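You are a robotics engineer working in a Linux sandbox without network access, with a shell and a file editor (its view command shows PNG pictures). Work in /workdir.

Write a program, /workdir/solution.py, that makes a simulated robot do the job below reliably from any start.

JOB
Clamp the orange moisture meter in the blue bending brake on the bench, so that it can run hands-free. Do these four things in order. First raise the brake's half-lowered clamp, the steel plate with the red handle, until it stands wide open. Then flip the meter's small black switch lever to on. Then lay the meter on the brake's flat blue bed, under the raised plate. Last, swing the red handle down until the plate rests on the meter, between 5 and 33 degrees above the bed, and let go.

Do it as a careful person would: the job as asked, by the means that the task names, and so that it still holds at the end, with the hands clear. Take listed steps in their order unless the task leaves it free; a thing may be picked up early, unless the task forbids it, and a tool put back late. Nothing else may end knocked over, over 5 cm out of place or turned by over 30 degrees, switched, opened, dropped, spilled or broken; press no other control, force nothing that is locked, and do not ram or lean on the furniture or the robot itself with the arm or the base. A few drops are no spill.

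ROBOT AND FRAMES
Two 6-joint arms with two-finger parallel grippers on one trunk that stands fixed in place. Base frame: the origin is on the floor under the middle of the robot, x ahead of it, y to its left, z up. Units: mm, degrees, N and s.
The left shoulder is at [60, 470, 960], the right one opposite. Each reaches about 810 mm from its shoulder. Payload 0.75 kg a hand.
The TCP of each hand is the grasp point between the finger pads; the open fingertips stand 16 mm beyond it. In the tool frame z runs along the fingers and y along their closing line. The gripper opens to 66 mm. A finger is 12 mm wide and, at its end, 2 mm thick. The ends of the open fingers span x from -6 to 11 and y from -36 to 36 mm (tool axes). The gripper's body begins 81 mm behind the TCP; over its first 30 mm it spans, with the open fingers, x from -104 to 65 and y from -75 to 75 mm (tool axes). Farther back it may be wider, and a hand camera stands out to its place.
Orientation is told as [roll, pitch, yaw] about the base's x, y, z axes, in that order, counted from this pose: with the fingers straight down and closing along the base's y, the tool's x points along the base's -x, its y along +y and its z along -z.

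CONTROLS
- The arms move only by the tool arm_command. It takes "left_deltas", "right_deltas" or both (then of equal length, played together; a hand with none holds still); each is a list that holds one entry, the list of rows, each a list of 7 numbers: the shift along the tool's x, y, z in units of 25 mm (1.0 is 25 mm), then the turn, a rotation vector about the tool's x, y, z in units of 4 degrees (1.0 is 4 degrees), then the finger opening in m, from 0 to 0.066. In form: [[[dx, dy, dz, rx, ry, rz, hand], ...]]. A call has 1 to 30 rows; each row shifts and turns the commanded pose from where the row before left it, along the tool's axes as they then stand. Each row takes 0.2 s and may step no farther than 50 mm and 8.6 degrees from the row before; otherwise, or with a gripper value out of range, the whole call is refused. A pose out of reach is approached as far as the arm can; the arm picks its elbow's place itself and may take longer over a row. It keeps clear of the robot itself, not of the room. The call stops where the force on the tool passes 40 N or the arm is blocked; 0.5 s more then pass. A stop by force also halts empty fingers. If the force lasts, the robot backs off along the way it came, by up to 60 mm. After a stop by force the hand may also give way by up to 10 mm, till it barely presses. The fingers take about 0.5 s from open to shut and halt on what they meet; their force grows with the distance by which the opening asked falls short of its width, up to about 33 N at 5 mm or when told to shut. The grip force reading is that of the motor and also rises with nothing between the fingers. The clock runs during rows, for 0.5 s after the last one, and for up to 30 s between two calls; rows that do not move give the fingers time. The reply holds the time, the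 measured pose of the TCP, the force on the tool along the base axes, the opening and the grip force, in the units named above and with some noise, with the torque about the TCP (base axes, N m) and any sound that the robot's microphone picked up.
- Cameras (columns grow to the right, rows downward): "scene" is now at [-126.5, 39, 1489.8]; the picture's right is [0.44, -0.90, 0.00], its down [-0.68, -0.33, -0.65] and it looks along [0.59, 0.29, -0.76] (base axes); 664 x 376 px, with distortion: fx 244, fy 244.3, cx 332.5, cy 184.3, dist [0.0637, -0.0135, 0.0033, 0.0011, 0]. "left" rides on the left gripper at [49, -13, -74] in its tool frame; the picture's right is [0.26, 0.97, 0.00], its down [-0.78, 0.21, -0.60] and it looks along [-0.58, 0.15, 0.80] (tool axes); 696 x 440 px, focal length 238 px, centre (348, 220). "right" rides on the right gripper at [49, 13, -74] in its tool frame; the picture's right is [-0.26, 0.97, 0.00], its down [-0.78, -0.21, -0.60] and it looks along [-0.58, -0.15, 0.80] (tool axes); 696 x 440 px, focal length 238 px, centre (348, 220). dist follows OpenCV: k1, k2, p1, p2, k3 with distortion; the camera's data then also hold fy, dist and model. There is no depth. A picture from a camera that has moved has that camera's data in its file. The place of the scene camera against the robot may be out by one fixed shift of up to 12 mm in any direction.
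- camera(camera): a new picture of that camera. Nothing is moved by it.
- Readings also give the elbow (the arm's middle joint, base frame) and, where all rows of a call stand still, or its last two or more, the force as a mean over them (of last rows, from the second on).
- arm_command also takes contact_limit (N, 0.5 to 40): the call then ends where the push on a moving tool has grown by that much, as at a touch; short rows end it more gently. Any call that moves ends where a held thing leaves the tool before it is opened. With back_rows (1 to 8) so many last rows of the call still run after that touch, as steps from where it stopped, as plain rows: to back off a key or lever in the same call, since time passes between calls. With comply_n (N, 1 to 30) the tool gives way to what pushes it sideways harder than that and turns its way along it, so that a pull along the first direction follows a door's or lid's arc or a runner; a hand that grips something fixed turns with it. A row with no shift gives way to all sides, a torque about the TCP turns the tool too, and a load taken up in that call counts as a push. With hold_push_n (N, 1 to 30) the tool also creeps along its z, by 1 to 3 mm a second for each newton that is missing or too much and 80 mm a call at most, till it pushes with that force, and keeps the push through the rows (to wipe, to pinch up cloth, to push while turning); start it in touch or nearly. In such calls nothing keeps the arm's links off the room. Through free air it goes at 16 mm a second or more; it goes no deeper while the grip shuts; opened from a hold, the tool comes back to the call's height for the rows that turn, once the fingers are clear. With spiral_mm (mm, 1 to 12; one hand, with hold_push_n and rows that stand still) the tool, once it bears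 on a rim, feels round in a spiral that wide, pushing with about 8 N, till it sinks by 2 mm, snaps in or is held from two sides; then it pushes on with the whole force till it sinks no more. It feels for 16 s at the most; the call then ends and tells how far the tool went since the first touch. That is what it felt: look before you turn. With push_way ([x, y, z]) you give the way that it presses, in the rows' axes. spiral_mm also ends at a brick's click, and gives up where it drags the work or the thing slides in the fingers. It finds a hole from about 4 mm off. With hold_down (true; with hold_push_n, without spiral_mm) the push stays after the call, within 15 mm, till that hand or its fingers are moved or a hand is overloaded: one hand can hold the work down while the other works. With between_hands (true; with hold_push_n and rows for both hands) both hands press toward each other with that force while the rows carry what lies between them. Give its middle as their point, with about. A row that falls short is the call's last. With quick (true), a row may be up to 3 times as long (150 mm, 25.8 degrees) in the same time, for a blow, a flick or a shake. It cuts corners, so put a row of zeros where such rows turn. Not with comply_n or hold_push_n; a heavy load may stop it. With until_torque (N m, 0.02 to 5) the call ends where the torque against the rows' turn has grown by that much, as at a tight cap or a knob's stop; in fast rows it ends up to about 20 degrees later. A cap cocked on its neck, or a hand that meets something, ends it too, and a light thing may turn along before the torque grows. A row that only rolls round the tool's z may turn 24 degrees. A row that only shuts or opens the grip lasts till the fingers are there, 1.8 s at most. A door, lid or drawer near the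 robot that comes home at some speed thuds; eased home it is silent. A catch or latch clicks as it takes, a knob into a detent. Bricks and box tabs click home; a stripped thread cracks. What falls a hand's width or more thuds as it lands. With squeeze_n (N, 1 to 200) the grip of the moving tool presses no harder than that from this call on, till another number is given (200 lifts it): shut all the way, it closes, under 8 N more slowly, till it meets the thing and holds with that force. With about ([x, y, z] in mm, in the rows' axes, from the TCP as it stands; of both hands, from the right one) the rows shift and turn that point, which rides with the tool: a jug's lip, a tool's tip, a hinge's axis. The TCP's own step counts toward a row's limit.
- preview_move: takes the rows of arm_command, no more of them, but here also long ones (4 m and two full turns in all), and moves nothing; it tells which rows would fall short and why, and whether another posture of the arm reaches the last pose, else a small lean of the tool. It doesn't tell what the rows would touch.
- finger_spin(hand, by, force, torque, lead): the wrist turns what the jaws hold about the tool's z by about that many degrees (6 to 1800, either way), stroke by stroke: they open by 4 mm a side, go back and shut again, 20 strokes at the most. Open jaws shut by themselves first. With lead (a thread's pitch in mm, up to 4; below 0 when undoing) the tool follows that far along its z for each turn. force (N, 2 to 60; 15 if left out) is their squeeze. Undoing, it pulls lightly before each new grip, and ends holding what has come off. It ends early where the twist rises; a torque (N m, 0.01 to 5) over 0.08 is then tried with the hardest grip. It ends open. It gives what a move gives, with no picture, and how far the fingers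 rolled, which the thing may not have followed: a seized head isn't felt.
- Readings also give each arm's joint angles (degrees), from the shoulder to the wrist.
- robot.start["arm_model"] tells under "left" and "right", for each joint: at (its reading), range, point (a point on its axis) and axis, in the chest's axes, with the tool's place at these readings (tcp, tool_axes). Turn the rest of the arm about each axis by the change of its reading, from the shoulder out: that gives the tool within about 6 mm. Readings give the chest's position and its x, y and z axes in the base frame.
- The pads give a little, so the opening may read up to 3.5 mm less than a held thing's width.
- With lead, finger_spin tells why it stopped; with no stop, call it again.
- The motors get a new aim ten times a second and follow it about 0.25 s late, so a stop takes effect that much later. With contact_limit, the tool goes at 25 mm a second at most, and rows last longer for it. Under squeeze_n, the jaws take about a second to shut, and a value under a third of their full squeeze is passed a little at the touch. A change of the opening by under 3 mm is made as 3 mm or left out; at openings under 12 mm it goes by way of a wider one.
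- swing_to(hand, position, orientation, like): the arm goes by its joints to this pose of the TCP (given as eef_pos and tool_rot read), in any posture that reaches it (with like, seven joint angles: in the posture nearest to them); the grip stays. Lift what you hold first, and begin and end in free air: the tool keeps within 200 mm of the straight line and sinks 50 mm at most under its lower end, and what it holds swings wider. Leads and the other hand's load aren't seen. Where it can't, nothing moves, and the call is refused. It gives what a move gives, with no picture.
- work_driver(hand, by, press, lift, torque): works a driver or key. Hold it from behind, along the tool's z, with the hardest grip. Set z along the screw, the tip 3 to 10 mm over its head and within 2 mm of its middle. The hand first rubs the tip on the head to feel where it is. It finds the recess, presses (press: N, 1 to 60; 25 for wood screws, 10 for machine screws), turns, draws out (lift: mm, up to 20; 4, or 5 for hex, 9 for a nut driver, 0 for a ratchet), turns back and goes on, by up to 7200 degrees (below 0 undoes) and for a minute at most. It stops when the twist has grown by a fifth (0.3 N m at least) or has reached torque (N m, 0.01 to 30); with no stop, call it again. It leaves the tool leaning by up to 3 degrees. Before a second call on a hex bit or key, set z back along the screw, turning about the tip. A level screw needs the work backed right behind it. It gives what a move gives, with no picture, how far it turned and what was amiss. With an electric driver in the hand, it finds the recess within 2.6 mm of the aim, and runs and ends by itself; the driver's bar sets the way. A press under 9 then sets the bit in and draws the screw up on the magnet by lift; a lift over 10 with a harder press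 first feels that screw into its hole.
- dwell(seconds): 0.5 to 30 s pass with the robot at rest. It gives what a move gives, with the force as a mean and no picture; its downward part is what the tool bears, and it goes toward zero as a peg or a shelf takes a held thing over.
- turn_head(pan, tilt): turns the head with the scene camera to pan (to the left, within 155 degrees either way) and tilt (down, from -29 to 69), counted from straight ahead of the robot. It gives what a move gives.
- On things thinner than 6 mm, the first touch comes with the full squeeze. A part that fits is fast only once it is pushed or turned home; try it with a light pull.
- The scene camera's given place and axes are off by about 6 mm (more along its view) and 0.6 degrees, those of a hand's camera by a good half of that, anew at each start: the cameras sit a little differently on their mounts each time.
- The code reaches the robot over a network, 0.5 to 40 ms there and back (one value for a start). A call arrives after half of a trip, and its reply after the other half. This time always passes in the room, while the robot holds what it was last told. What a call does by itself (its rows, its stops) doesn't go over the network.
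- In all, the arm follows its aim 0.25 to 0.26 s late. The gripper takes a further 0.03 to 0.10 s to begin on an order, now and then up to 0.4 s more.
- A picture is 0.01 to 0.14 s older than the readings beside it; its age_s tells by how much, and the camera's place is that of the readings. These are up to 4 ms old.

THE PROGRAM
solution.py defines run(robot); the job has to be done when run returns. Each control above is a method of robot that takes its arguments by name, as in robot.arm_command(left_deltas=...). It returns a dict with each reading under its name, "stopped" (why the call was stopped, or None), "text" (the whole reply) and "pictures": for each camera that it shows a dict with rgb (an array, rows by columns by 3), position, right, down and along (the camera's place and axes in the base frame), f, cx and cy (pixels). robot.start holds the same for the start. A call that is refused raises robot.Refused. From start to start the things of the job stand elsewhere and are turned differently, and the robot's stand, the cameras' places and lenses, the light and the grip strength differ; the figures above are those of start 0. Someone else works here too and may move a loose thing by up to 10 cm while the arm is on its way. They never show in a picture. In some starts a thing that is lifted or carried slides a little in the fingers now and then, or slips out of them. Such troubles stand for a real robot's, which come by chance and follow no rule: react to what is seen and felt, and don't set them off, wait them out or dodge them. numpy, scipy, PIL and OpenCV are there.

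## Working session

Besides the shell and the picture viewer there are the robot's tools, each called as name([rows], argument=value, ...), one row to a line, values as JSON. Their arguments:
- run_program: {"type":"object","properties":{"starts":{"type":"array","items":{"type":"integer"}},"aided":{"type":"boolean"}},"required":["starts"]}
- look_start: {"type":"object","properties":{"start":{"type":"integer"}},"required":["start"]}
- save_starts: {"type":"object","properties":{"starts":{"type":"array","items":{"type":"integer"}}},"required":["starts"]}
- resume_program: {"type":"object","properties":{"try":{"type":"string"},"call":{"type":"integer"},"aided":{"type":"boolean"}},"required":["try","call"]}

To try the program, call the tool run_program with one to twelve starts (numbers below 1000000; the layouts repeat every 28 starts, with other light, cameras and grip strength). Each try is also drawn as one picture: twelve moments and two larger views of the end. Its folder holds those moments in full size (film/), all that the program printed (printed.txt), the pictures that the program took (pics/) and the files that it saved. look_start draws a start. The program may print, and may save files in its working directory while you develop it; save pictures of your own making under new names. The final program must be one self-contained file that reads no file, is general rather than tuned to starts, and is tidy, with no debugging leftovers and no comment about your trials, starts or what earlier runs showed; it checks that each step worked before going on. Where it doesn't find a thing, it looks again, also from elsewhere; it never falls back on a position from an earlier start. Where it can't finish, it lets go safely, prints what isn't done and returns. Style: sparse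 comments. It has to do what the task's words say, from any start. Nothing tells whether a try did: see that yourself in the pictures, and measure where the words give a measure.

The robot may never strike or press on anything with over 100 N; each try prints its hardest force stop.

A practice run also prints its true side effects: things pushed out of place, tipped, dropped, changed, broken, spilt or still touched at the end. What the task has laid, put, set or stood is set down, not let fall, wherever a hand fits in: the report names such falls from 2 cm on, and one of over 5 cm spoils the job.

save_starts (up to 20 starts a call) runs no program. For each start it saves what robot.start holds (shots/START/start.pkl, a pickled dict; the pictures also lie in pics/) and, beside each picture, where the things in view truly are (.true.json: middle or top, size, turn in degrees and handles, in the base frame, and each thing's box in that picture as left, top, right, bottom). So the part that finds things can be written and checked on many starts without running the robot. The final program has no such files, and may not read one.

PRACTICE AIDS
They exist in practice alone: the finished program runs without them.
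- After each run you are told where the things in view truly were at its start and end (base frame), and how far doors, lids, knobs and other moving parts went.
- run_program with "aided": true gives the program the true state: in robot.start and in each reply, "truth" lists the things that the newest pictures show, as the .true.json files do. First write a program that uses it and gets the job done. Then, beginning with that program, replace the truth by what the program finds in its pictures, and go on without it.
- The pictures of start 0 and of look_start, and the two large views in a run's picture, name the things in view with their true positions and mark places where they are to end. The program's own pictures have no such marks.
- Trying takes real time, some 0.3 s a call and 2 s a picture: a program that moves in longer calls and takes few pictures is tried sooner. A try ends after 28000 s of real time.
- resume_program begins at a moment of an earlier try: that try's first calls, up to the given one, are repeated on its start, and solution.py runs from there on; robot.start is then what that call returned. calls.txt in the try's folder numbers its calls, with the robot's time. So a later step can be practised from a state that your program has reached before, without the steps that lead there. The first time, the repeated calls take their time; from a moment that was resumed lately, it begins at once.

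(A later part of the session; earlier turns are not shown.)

View /workdir/pics/sheet0.png

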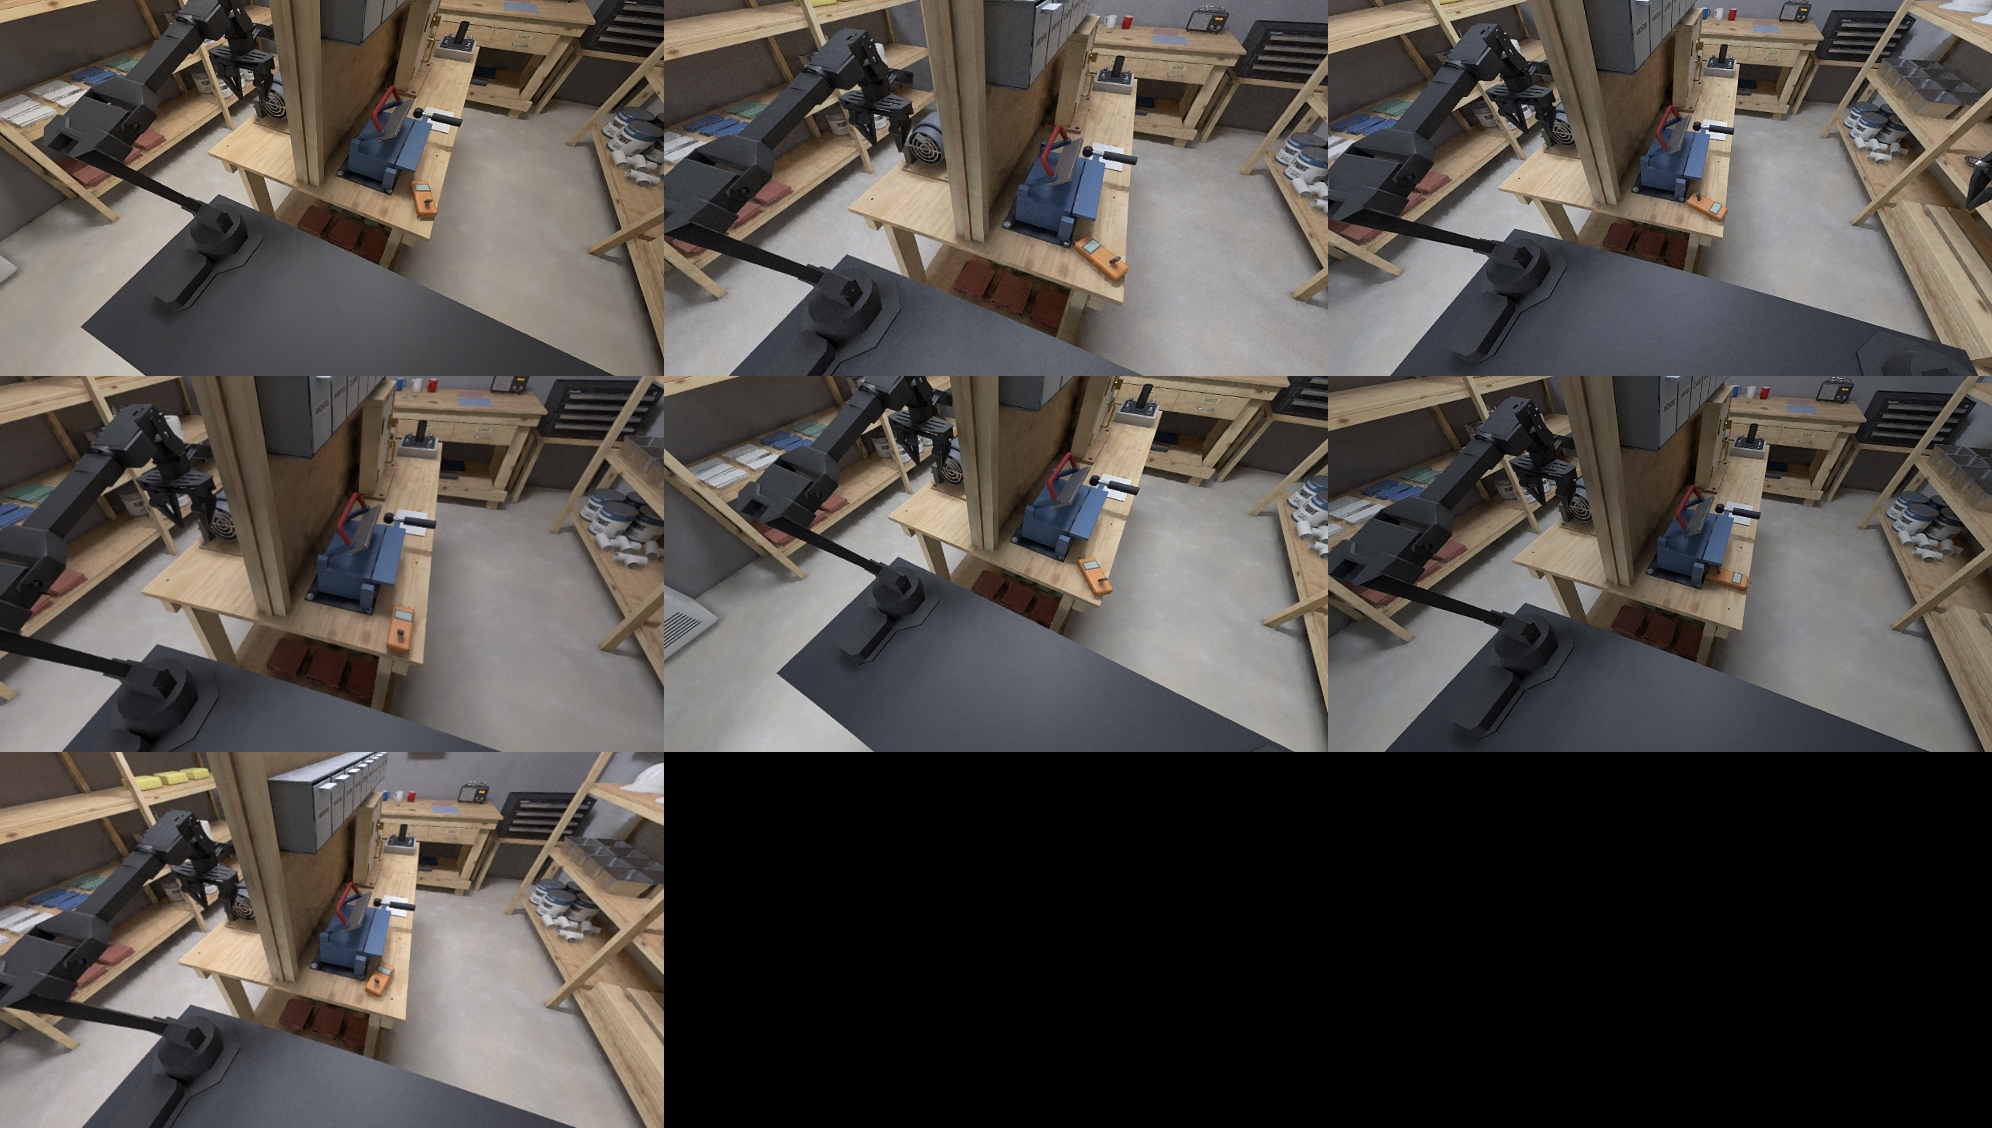

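View /workdir/pics/sheet2.png

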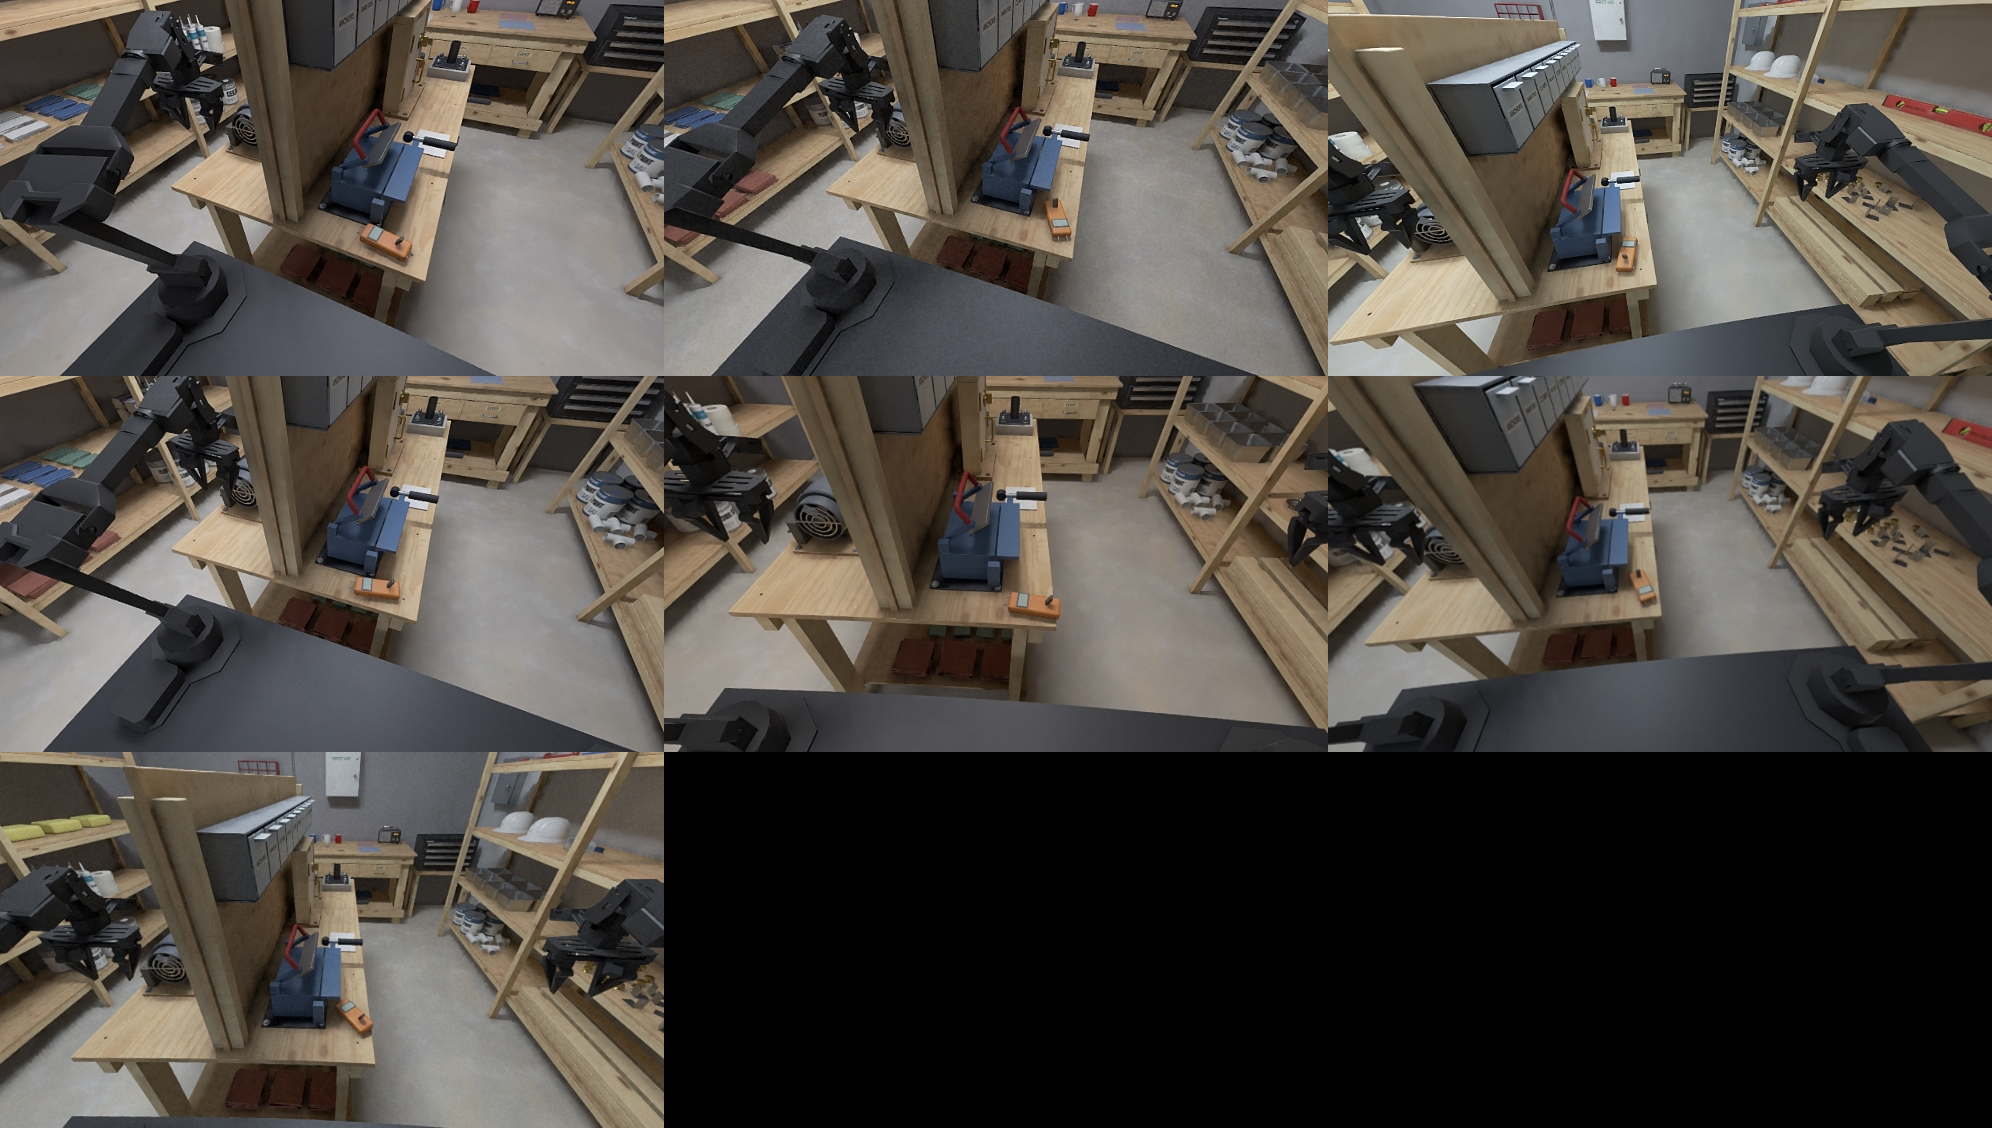

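```bash
cd /workdir; python3 -c "
from PIL import Image
import json
im=Image.new('RGB',(1800,1200))
for i,s in enumerate([1,5,6,14,18,26]):
    T={t['name']:t for t in json.load(open(f'shots/{s}/pics/000_scene.true.json'))['things']}
    b=T['flashing brake clamp']['box'];cx=(b[0]+b[2])//2+15;cy=(b[1]+b[3])//2+45
    im.paste(Image.open(f'shots/{s}/pics/000_scene.png').crop((cx-90,cy-90,cx+90,cy+90)).resize((600,600),Image.LANCZOS),((i%3)*600,(i//3)*600))
im.save('pics/z.png')
"
```

```text
(no output)
```

View /workdir/pics/z.png

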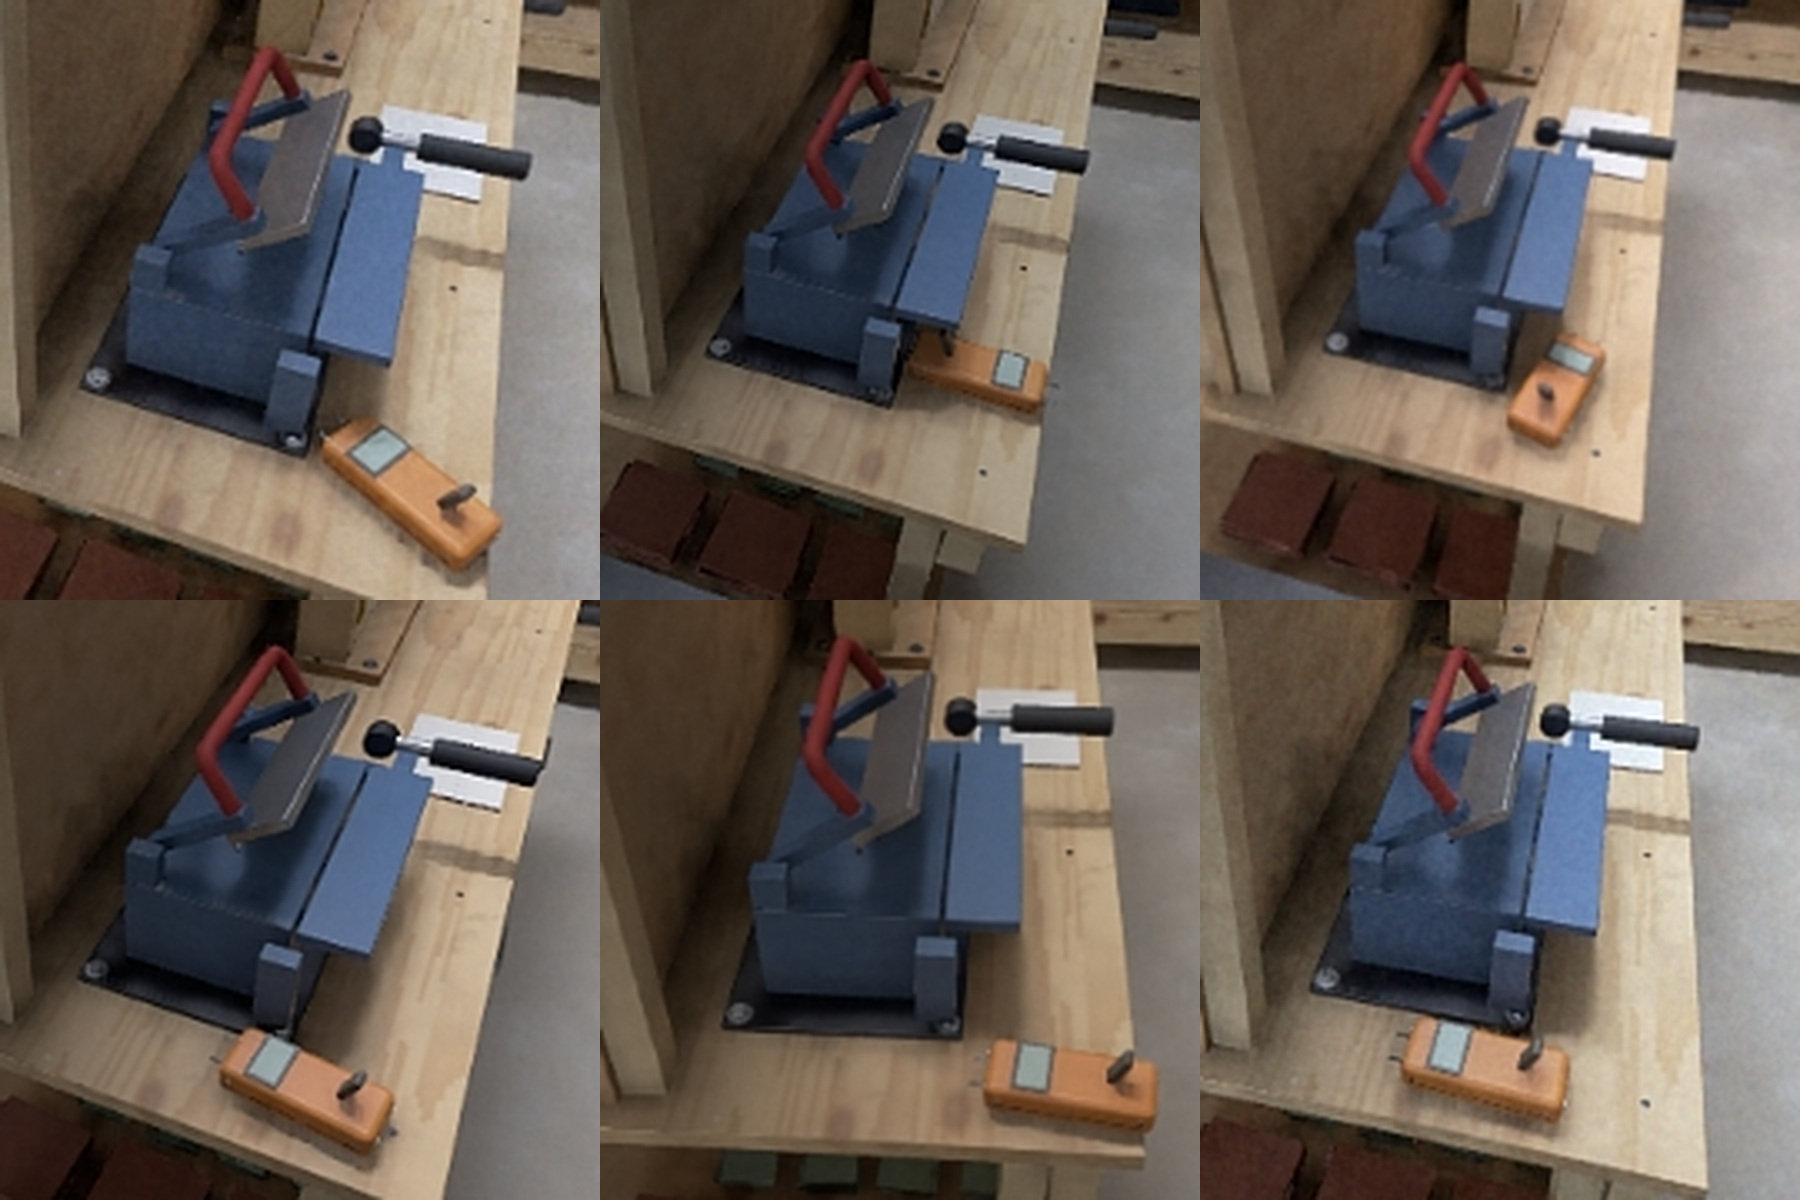

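```bash
cd /workdir; mkdir -p dev; cat > dev/tools.py <<'E'
import numpy as np, cv2, json, pickle
from PIL import Image, ImageDraw
def load(s): return pickle.load(open(f'/workdir/shots/{s}/start.pkl','rb'))
def truth(s):
    T={}
    for c in ['left','right','scene']:
        for t in json.load(open(f'/workdir/shots/{s}/pics/000_{c}.true.json'))['things']: T[t['name']]=t
    return T
def loadpic(path):
    p=json.load(open(path[:-4]+'.json')); p['rgb']=np.array(Image.open(path).convert('RGB')); return p
def KD(p): return np.array([[p['f'],0,p['cx']],[0,p.get('fy',p['f']),p['cy']],[0,0,1.]]), np.array(p.get('dist',[0]*5),float)
def RC(p): return np.array([p['right'],p['down'],p['along']],float).T, np.array(p['position'],float)
def proj(p,X):
    R,c=RC(p);K,D=KD(p);X=(np.atleast_2d(np.array(X,float))-c)@R
    return cv2.projectPoints(X,np.zeros(3),np.zeros(3),K,D)[0][:,0]
def ray(p,uv):
    R,c=RC(p);K,D=KD(p);n=cv2.undistortPoints(np.array(uv,float).reshape(-1,1,2),K,D)[:,0]
    return c,np.c_[n,np.ones(len(n))]@R.T
def hit(p,uv,ax,val):
    c,d=ray(p,uv);t=(val-c[ax])/d[:,ax];return c+d*t[:,None]
def zoom(rgb,box,k,grid=20):
    x0,y0,x1,y1=box
    im=Image.fromarray(rgb).crop(box).resize(((x1-x0)*k,(y1-y0)*k),Image.BICUBIC)
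    d=ImageDraw.Draw(im)
    if grid:
        for x in range((x0//grid+1)*grid,x1,grid):
            d.text(((x-x0+.5)*k,0),str(x),fill=(255,255,0))
            for y in range((y0//grid+1)*grid,y1,grid):
                X,Y=(x-x0+.5)*k,(y-y0+.5)*k;d.line([X-3,Y,X+3,Y],fill=(0,255,0));d.line([X,Y-3,X,Y+3],fill=(0,255,0))
        for y in range((y0//grid+1)*grid,y1,grid): d.text((0,(y-y0+.5)*k),str(y),fill=(255,255,0))
    return im
E
cd dev; python3 -c "
from tools import *
p=load(20)['pictures']['scene']
zoom(p['rgb'],(60,20,400,376),4).save('../pics/z.png')
"
```

```text
(no output)
```

View /workdir/pics/z.png

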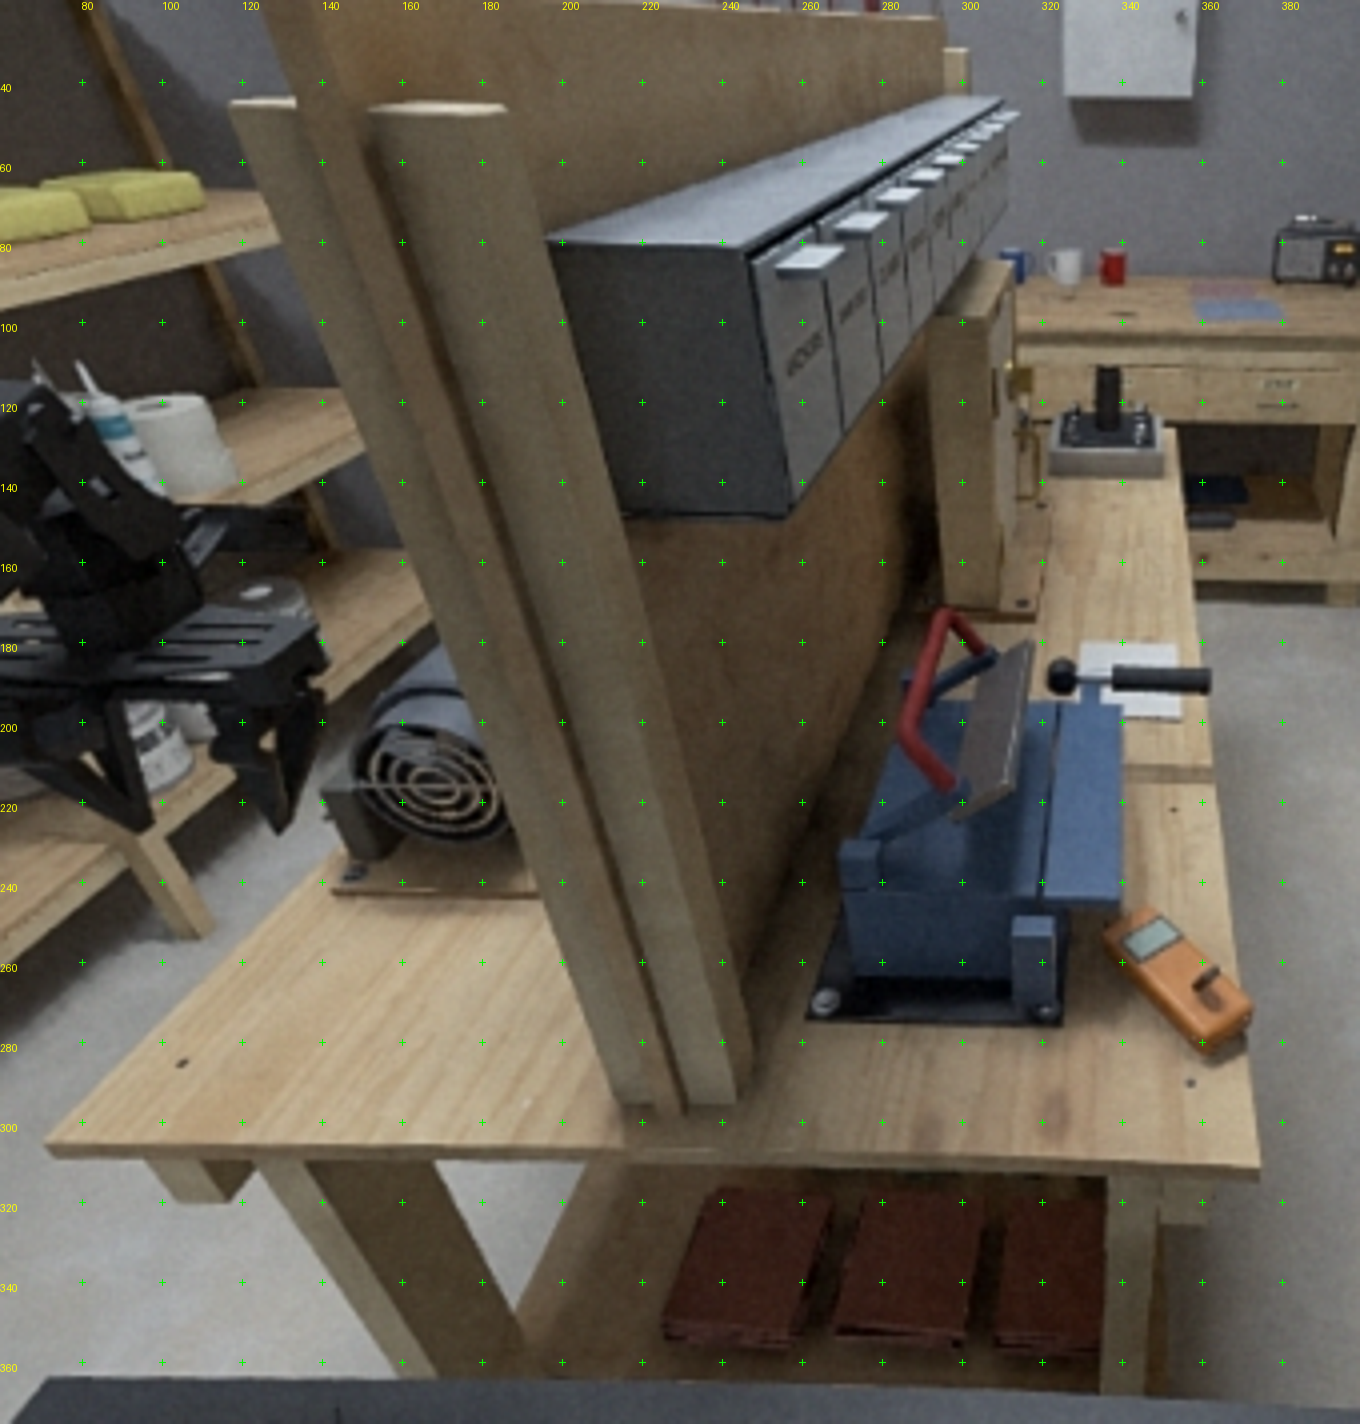

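```bash
cd /workdir/dev; python3 -c "
from tools import *
np.set_printoptions(precision=0,suppress=True)
p=load(20)['pictures']['scene']
def U(x,y): return (60+x/4-.5,20+y/4-.5)
for n,uv,z in [('bench near left',U(45,1142),860),('bench near right',U(1260,1165),860),('post L',U(617,1103),860),('board',U(670,1115),860),('post R near',U(736,1103),860),('post R far',U(752,1062),860),('base nl',U(806,1018),865),('base nr',U(1062,1022),865),('bed nl',U(842,888),960),('bed nr',U(1038,895),960),('leaf nr',U(1122,900),960),('leaf fr',U(1122,704),960),('bed fr',U(1055,702),960),('bench far',U(1175,428),860)]:
    print(n,hit(p,uv,2,z))
print('post top',hit(p,U(505,112),0,335),hit(p,U(232,105),0,335))
print('bin corner',hit(p,U(790,518),1,188),hit(p,U(745,248),1,188), hit(p,U(625,518),0,420))
print('platform',hit(p,U(48,1378),2,890),hit(p,U(1360,1388),2,890))
print(truth(20).keys())
"
```

```text
bench near left [[296. 728. 860.]]
bench near right [[294. -95. 860.]]
post L [[326. 358. 860.]]
board [[318. 317. 860.]]
post R near [[327. 273. 860.]]
post R far [[360. 273. 860.]]
base nl [[395. 242. 865.]]
base nr [[397.  45. 865.]]
bed nl [[437. 213. 960.]]
bed nr [[435.  64. 960.]]
leaf nr [[432.   0. 960.]]
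leaf fr [[685.   3. 960.]]
bed fr [[686.  68. 960.]]
bench far [[1737.  -88.  860.]]
post top [[ 335.  246. 1482.]] [[ 335.  349. 1482.]]
bin corner [[ 397.  188. 1285.]] [[ 404.  188. 1422.]] [[ 420.  292. 1272.]]
platform [[148. 572. 890.]] [[ 158. -131.  890.]]
dict_keys(['flashing brake clamp', 'moisture meter power switch', 'moisture meter', 'flashing brake bed', 'emergency light cord', 'anchors tilt bin', 'duct fan wheel', 'duct fan power switch', 'barb tees tilt bin'])
```

```bash
cd /workdir; cat > dev/base.py <<'E'
import numpy as np, cv2, pickle
from scipy.spatial.transform import Rotation as Rot
np.set_printoptions(precision=1,suppress=True,linewidth=170)
DOWN=np.diag([-1.,1,-1])
def unit(v): v=np.asarray(v,float); return v/np.linalg.norm(v)
def rot(axis,deg): return Rot.from_rotvec(unit(axis)*np.radians(deg)).as_matrix()
def pose(p,R):
    T=np.eye(4);T[:3,:3]=R;T[:3,3]=p;return T
def aim(z,x):
    z=unit(z);y=unit(np.cross(z,x));return np.c_[np.cross(y,z),y,z]
def read(r,s): return pose(r[s+'_eef_pos'],Rot.from_euler('xyz',r[s+'_tool_rot'],degrees=True).as_matrix()@DOWN)
def rpy(R): return Rot.from_matrix(R@DOWN).as_euler('xyz',degrees=True)
def diff(A,B): return B[:3,3]-A[:3,3], np.degrees(Rot.from_matrix(B[:3,:3]@A[:3,:3].T).as_rotvec())
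class Rec:
    def __init__(s,robot): s.robot=robot;s.log=[('start',{},robot.start)];s.last=robot.start;s.cmd={k:read(robot.start,k) for k in('left','right')}
    def call(s,name,**kw):
        r=getattr(s.robot,name)(**kw);s.log.append((name,kw,r))
        if 'left_eef_pos' in r: s.last=r
        return r
    def save(s): pickle.dump(s.log,open('log.pkl','wb'))
    def go(s,side,T,grip=0.066,step=30,turn=6,hold=0,**kw):
        A=s.cmd[side];dp,dr=diff(A,T)
        n=max(1,int(np.ceil(max(np.linalg.norm(dp)/step,np.linalg.norm(dr)/turn))));rows=[];P=A
        for i in range(1,n+1):
            Q=pose(A[:3,3]+dp*i/n,Rot.from_rotvec(np.radians(dr)*i/n).as_matrix()@A[:3,:3]);D=np.linalg.inv(P)@Q
            rows.append([*(D[:3,3]/25),*(np.degrees(Rot.from_matrix(D[:3,:3]).as_rotvec())/4),grip]);P=Q
        rows+=[[0]*6+[grip]]*hold
        for i in range(0,len(rows),30):
            r=s.call('arm_command',**{side+'_deltas':[[list(map(float,x)) for x in rows[i:i+30]]]},**kw)
            if r['stopped']: break
        M=read(r,side);s.cmd[side]=M if r['stopped'] else T
        print(len(s.log)-1,side,'t',r['time_s'],'at',M[:3,3],'err',*diff(T,M),'F',r[side+'_force'],'open',r[side+'_opening'],'q',r[side+'_joint angles'],'stop',r['stopped'],list(r.get('pictures',{})))
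        return r
E
cat > dev/e1.py <<'E'
def run(robot):
    R=Rec(robot)
    try:
        r=R.go('right',pose([300,-370,1158],DOWN));print(r['text'])
        for i in range(2): R.go('right',R.cmd['right'],hold=2)
        R.go('right',pose([330,-200,1100],rot([0,0,1],50)@DOWN));R.call('camera',camera='right')
        R.go('right',pose([380,-90,1020],rot([0,0,1],60)@DOWN));r=R.call('camera',camera='right');print(r['text'],r.keys())
        R.go('right',pose([400,-50,960],aim([.2,.5,-.85],[-.4,-.9,0])));R.call('camera',camera='right')
        R.go('right',pose([480,-30,1080],aim([.3,.6,-.7],[-.4,-.9,0])));R.call('camera',camera='right')
        R.go('right',pose([480,-30,1080],aim([.2,.6,-.7],[-1,0,0])));R.call('camera',camera='right')
        R.go('right',pose([480,-30,1080],aim([.3,.8,-.4],[0,0,1])));R.call('camera',camera='right')
        R.go('right',pose([540,30,1020],aim([.3,.8,-.1],[0,0,1])));R.call('camera',camera='right')
        R.go('right',pose([400,30,1080],aim([.6,.7,-.2],[0,0,1])));R.call('camera',camera='right')
        R.go('right',pose([360,120,1030],aim([.7,.7,-.1],[0,0,1])));R.call('camera',camera='right')
        R.call('camera',camera='scene')
    finally: R.save()
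E
cat dev/base.py dev/e1.py > solution.py
```

```text
(no output)
```

run_program(starts=[0], aided=true)

```text
start 0: the program ran to its end; ended at 22 s after 22 calls; force stops 0; side effects: none; picture: runs/004_start0/film.png
truly, at the start (base frame, mm): flashing brake clamp middle [570.0, 170.0, 1035.0], turned to 35.0 degrees (shut 0.0, open 85.0); moisture meter power switch middle [394.0, -25.0, 904.0], turned to -0.0 degrees (shut 0.0, open 50.0); moisture meter middle [431.0, -8.0, 874.0], turned -66.0 degrees; flashing brake bed top [570.0, 105.0, 960.0], turned 0.0 degrees; emergency light cord middle [565.0, 413.0, 1117.0]; anchors tilt bin middle [487.0, 267.0, 1321.0], turned to -0.0 degrees (shut 0.0, open 42.0); duct fan wheel middle [577.0, 620.0, 960.0], turned to -0.0 degrees (shut 0.0, open 360.0); barb tees tilt bin middle [612.0, 267.0, 1321.0], turned to -0.0 degrees (shut 0.0, open 42.0)
truly, at the end (base frame, mm): flashing brake clamp middle [570.0, 170.0, 1035.0], turned to 35.0 degrees (shut 0.0, open 85.0); moisture meter power switch middle [394.0, -25.0, 904.0], turned to -0.0 degrees (shut 0.0, open 50.0); moisture meter middle [431.0, -8.0, 874.0], turned -66.0 degrees; flashing brake bed top [570.0, 105.0, 960.0], turned 0.0 degrees; flashing brake apron lever middle [633.0, 56.0, 957.0], turned to -0.0 degrees (shut 0.0, open 92.0); emergency light cord middle [565.0, 413.0, 1117.0]; anchors tilt bin middle [487.0, 267.0, 1321.0], turned to -0.0 degrees (shut 0.0, open 42.0); duct fan wheel middle [577.0, 620.0, 960.0], turned to -0.0 degrees (shut 0.0, open 360.0); barb tees tilt bin middle [612.0, 267.0, 1321.0], turned to -0.0 degrees (shut 0.0, open 42.0)
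truly, parts that move: flashing brake clamp turns from 0 (shut) to 85 (open) degrees: 35 at the start, 35 to 35 on the way, 35 at the end; moisture meter power switch turns from 0 (shut) to 50 (open) degrees: -0 at the start, -0 to -0 on the way, -0 at the end; anchors tilt bin turns from 0 (shut) to 42 (open) degrees: -0 at the start, -0 to -0 on the way, -0 at the end; duct fan wheel turns from 0 (shut) to 360 (open) degrees: -0 at the start, -0 to -0 on the way, -0 at the end; barb tees tilt bin turns from 0 (shut) to 42 (open) degrees: -0 at the start, -0 to -0 on the way, -0 at the end; flashing brake apron lever turns from 0 (shut) to 92 (open) degrees: -0 at the start, -0 to -0 on the way, -0 at the end; flashing strip leg turns from 0 (shut) to 110 (open) degrees: 0 at the start, 0 to 0 on the way, 0 at the end; flashing strip leg turns from 0 (shut) to 110 (open) degrees: 0 at the start, 0 to 0 on the way, 0 at the end
t_joint angles: [-0.1, -19.2, 0.0, 90.8, 0.1, 108.9, -0.2]
left_elbow: [16.9, 470.1, 1262.9]
right_eef_pos: [298.5, -374.4, 1156.7]
right_tool_rot: [-0.3, 0.4, -0.1]
right_force: [-8.7, -4.7, -9.8]
right_wrist_torque: [-0.22, 0.31, 0.01]
right_opening: 65.9
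right_grasp_force: 0.1
right_joint angles: [22.0, -16.3, 0.0, 88.4, -0.1, 108.4, 22.0]
right_elbow: [35.1, -480.0, 1265.0]
right joints allow a turn about the tool's z of: [150.0, -190.0]
chest position: [0.0, -0.1, 959.8]
chest axes: [[1.0, 0.0, 0.0], [0.0, 1.0, 0.0], [0.0, 0.0, 1.0]]
head pan, tilt: [25.9, 49.1]
2 right t 2.5 at [ 298.5 -373.1 1157.1] err [-1.5 -3.1 -0.9] [-0.3  0.3  0. ] F [-7.9, -5.9, -8.5] open 65.9 q [22.2, -16.2, 0.0, 88.3, -0.1, 108.3, 22.1] stop None []
3 right t 3.6 at [ 298.7 -373.  1157.3] err [-1.3 -3.  -0.7] [-0.3  0.3  0. ] F [-8.1, -5.2, -7.9] open 65.9 q [22.2, -16.2, 0.0, 88.3, -0.1, 108.3, 22.1] stop None []
4 right t 5.9 at [ 329.1 -203.4 1100.2] err [-0.9 -3.4  0.2] [-0.7  0.2 -0.7] F [-10.1, -10.0, -8.2] open 65.9 q [44.9, 4.8, 0.0, 76.3, -0.4, 99.6, -4.5] stop None []
6 right t 7.5 at [ 379.5  -92.8 1018. ] err [-0.5 -2.8 -2. ] [-0.8  0.1 -0.5] F [-13.8, -16.6, -7.1] open 65.9 q [49.9, 29.0, 0.0, 56.4, -0.4, 95.2, -9.7] stop None []
taken dict_keys(['stopped', 'text', 'taken', 'truth', 'pictures'])
8 right t 9.3 at [400.7 -49.3 941.8] err [  0.7   0.7 -18.2] [-2.   1.1  0.4] F [12.6, 15.0, 0.7] open 65.9 q [47.0, 21.5, 0.0, 88.5, 16.1, 42.9, -28.2] stop None []
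10 right t 10.8 at [ 477.7  -28.8 1073.5] err [-2.3  1.2 -6.5] [-1.   0.1  0.1] F [-16.8, -12.9, -7.6] open 65.9 q [41.9, 24.7, 0.0, 63.0, 18.1, 52.9, -31.3] stop None []
12 right t 14.2 at [ 478.6  -29.  1076.4] err [-1.4  1.  -3.6] [-1.  -0.1  0.3] F [-18.6, -14.0, -8.2] open 65.9 q [40.0, 28.0, 0.0, 56.3, 23.2, 61.0, 39.0] stop None []
14 right t 18.3 at [ 484.6  -29.1 1059.8] err [  4.6   0.9 -20.2] [-1.7  0.7  0.1] F [18.2, 11.1, 0.3] open 65.9 q [37.1, 20.9, 0.0, 82.4, 60.9, 33.4, 107.7] stop None []
16 right t 19.6 at [ 541.7   27.7 1013.5] err [ 1.7 -2.3 -6.5] [-1.5  0.4 -0.4] F [-14.2, -12.5, 1.9] open 65.9 q [37.3, 39.8, 0.0, 71.8, 108.9, 33.3, 62.5] stop None []
18 right t 21.2 at [ 435.6   33.1 1048.1] err [ 35.6   3.1 -31.9] [-0.7  0.   5. ] F [11.5, 14.2, -3.9] open 65.9 q [52.8, 20.6, 0.0, 94.5, 172.9, 12.5, 6.1] stop None []
20 right t 21.9 at [ 431.7   36.3 1050.2] err [ 71.7 -83.7  20.2] [-4.9  4.2  9.5] F [1.7, 3.7, -0.4] open 65.9 q [53.4, 20.6, 0.0, 94.6, 175.1, 13.1, 4.5] stop None []
```

```bash
cd /workdir; ls runs/004_start0 runs/004_start0/*/ ; cat runs/004_start0/calls.txt | cut -c1-200 | tail -8; head -12 runs/004_start0/printed.txt; python3 -c "
import pickle
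L=pickle.load(open('runs/004_start0/log.pkl','rb'))
print(L[18][2]['text'][:900]);print('---');print(L[20][2]['text'][:700]); print(L[20][2].keys())"
```

```text
runs/004_start0:
calls.txt
film
film.png
log.pkl
pics
printed.txt
solution.py

runs/004_start0/film/:
00_0s.png
01_0s.png
02_6s.png
03_6s.png
04_14s.png
05_14s.png
06_20s.png
07_20s.png
08_22s.png
09_22s.png
10_22s.png
11_22s.png

runs/004_start0/pics/:
000_left.json
000_left.png
000_right.json
000_right.png
000_scene.json
000_scene.png
006_right.json
006_right.png
008_right.json
008_right.png
010_right.json
010_right.png
012_right.json
012_right.png
015_right.json
015_right.png
017_right.json
017_right.png
020_right.json
020_right.png
022_right.json
022_right.png
024_right.json
024_right.png
025_scene.json
025_scene.png
15 18.3 s camera
16 19.6 s arm_command
17 19.6 s camera
18 21.2 s arm_command
19 21.2 s camera
20 21.9 s arm_command
21 21.9 s camera
22 21.9 s camera
1 right t 1.4 at [ 298.5 -374.4 1156.7] err [-1.5 -4.4 -1.3] [-0.3  0.4 -0.1] F [-8.7, -4.7, -9.8] open 65.9 q [22.0, -16.3, 0.0, 88.4, -0.1, 108.4, 22.0] stop None []
time_s: 1.4
left_eef_pos: [300.4, 469.9, 1158.2]
left_tool_rot: [-0.1, 0.4, -0.1]
left_force: [0.6, -0.5, -0.1]
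left_wrist_torque: [0.07, -0.05, 0.03]
left_opening: 65.9
left_grasp_force: 0.1
left_joint angles: [-0.1, -19.2, 0.0, 90.8, 0.1, 108.9, -0.2]
left_elbow: [16.9, 470.1, 1262.9]
right_eef_pos: [298.5, -374.4, 1156.7]
right_tool_rot: [-0.3, 0.4, -0.1]
time_s: 21.2
left_eef_pos: [300.3, 470.0, 1158.2]
left_tool_rot: [-0.2, 0.4, -0.1]
left_force: [0.7, -0.1, 0.2]
left_wrist_torque: [0.07, -0.02, 0.04]
left_opening: 65.9
left_grasp_force: 0.0
left_joint angles: [-0.1, -19.2, 0.0, 90.8, 0.2, 108.9, -0.2]
left_elbow: [16.9, 470.1, 1262.9]
right_eef_pos: [435.6, 33.1, 1048.1]
right_tool_rot: [1.7, 77.2, -123.9]
right_force: [11.5, 14.2, -3.9]
right_wrist_torque: [0.25, -0.24, 0.1]
right_opening: 65.9
right_grasp_force: 0.2
right_joint angles: [52.8, 20.6, 0.0, 94.5, 172.9, 12.5, 6.1]
right_elbow: [158.1, -341.0, 1220.1]
right hand out of reach, approached as far as the arm can: row 5 (row 5: joint 4 at its end (1 is at the shoulder); short by 8.0 mm and 2.0 degrees)
right joints allow a turn about the tool's z of: [170.0, -180.0]
chest position: [0.0, -0.1, 959.8]
chest axes: [[1.0, 0.0, 0.0], [0.0, 1.0, 0.0], [0.0, 0.0, 1.0]]
head pan, til
---
time_s: 21.9
left_eef_pos: [300.3, 470.0, 1158.2]
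left_tool_rot: [-0.2, 0.4, -0.1]
left_force: [0.4, -0.6, 0.5]
left_wrist_torque: [0.05, -0.02, 0.06]
left_opening: 65.9
left_grasp_force: 0.0
left_joint angles: [-0.1, -19.2, 0.0, 90.8, 0.2, 108.9, -0.2]
left_elbow: [16.9, 470.1, 1262.9]
right_eef_pos: [431.7, 36.3, 1050.2]
right_tool_rot: [-0.1, 77.8, -125.6]
right_force: [1.7, 3.7, -0.4]
right_wrist_torque: [-0.31, 0.25, -0.06]
right_opening: 65.9
right_grasp_force: 0.0
right_joint angles: [53.4, 20.6, 0.0, 94.6, 175.1, 13.1, 4.5]
right_elbow: [155.9, -341.1, 1219.9]
right hand out of reach, approached as far as the arm can: row 1 (row 1: joint 4 at its end (1 is at the shoulder); short by 
dict_keys(['stopped', 'text', 'time_s', 'left_eef_pos', 'left_tool_rot', 'left_force', 'left_wrist_torque', 'left_opening', 'left_grasp_force', 'left_joint angles', 'left_elbow', 'right_eef_pos', 'right_tool_rot', 'right_force', 'right_wrist_torque', 'right_opening', 'right_grasp_force', 'right_joint angles', 'right_elbow', 'right hand out of reach, approached as far as the arm can', "right joints allow a turn about the tool's z of", 'chest position', 'chest axes', 'head pan, tilt', 'truth', 'pictures'])
```

View /workdir/runs/004_start0/film.png

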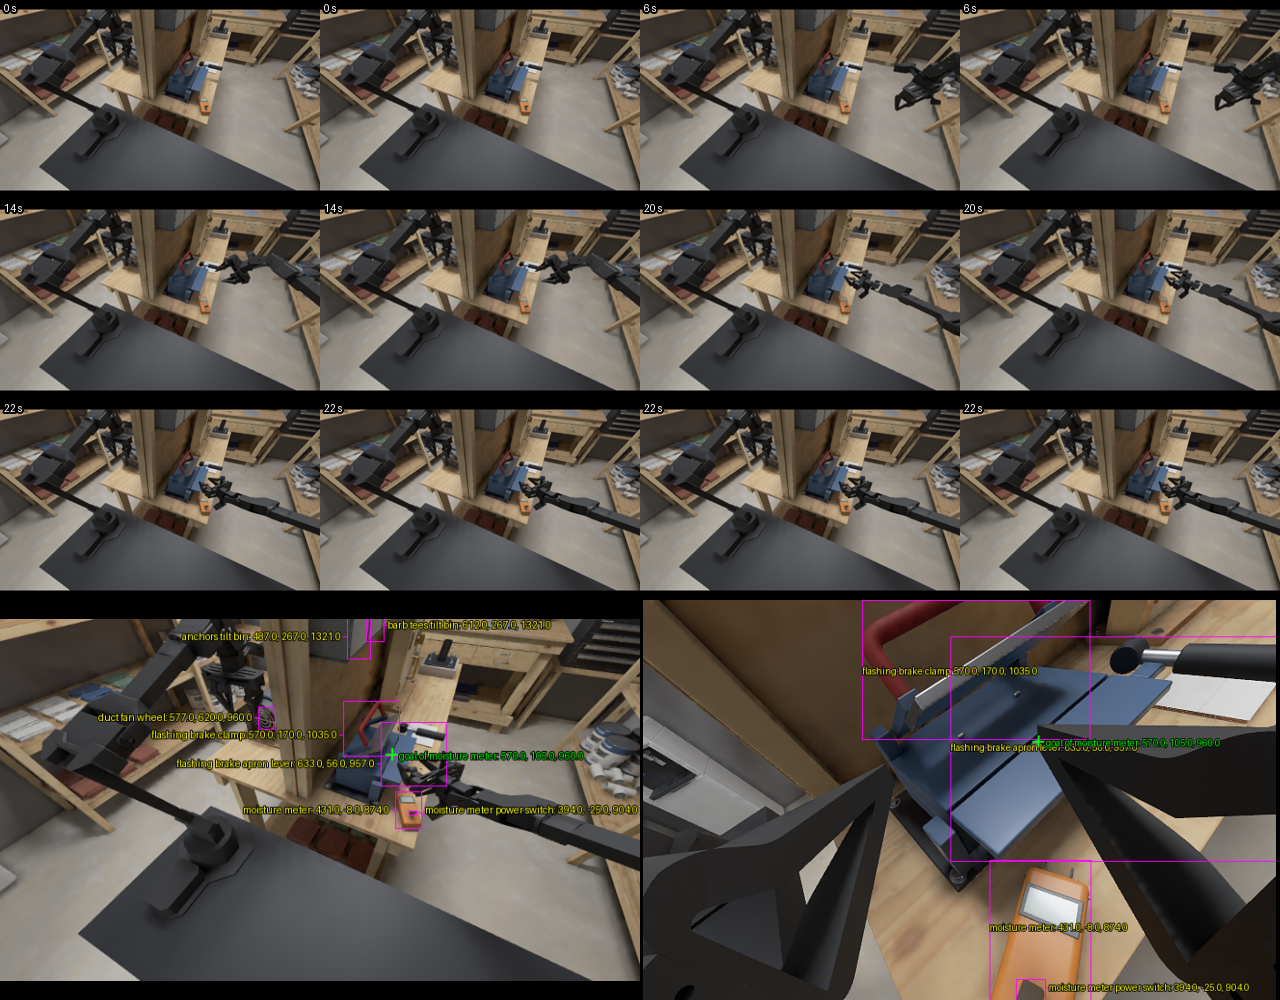

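```bash
cd /workdir; cat > dev/sheet.py <<'E'
import sys,glob
from PIL import Image, ImageDraw
def sheet(files,out,cols=3,scale=1):
    w,h=int(696*scale),int(440*scale)
    im=Image.new('RGB',(w*cols,h*((len(files)+cols-1)//cols)))
    for i,f in enumerate(files):
        a=Image.open(f).convert('RGB');k=min(w/a.width,h/a.height);a=a.resize((int(a.width*k),int(a.height*k)),Image.LANCZOS)
        ImageDraw.Draw(a).text((3,3),'/'.join(f.split('/')[-3::2]),fill=(255,255,0));im.paste(a,((i%cols)*w,(i//cols)*h))
    im.save(out)
if __name__=='__main__': sheet(sys.argv[3:],'/workdir/pics/z.png',int(sys.argv[1]),float(sys.argv[2]))
E
python3 dev/sheet.py 3 0.95 runs/004_start0/pics/0{06,08,10,12,15,17,20,22,25}*.png
```

```text
(no output)
```

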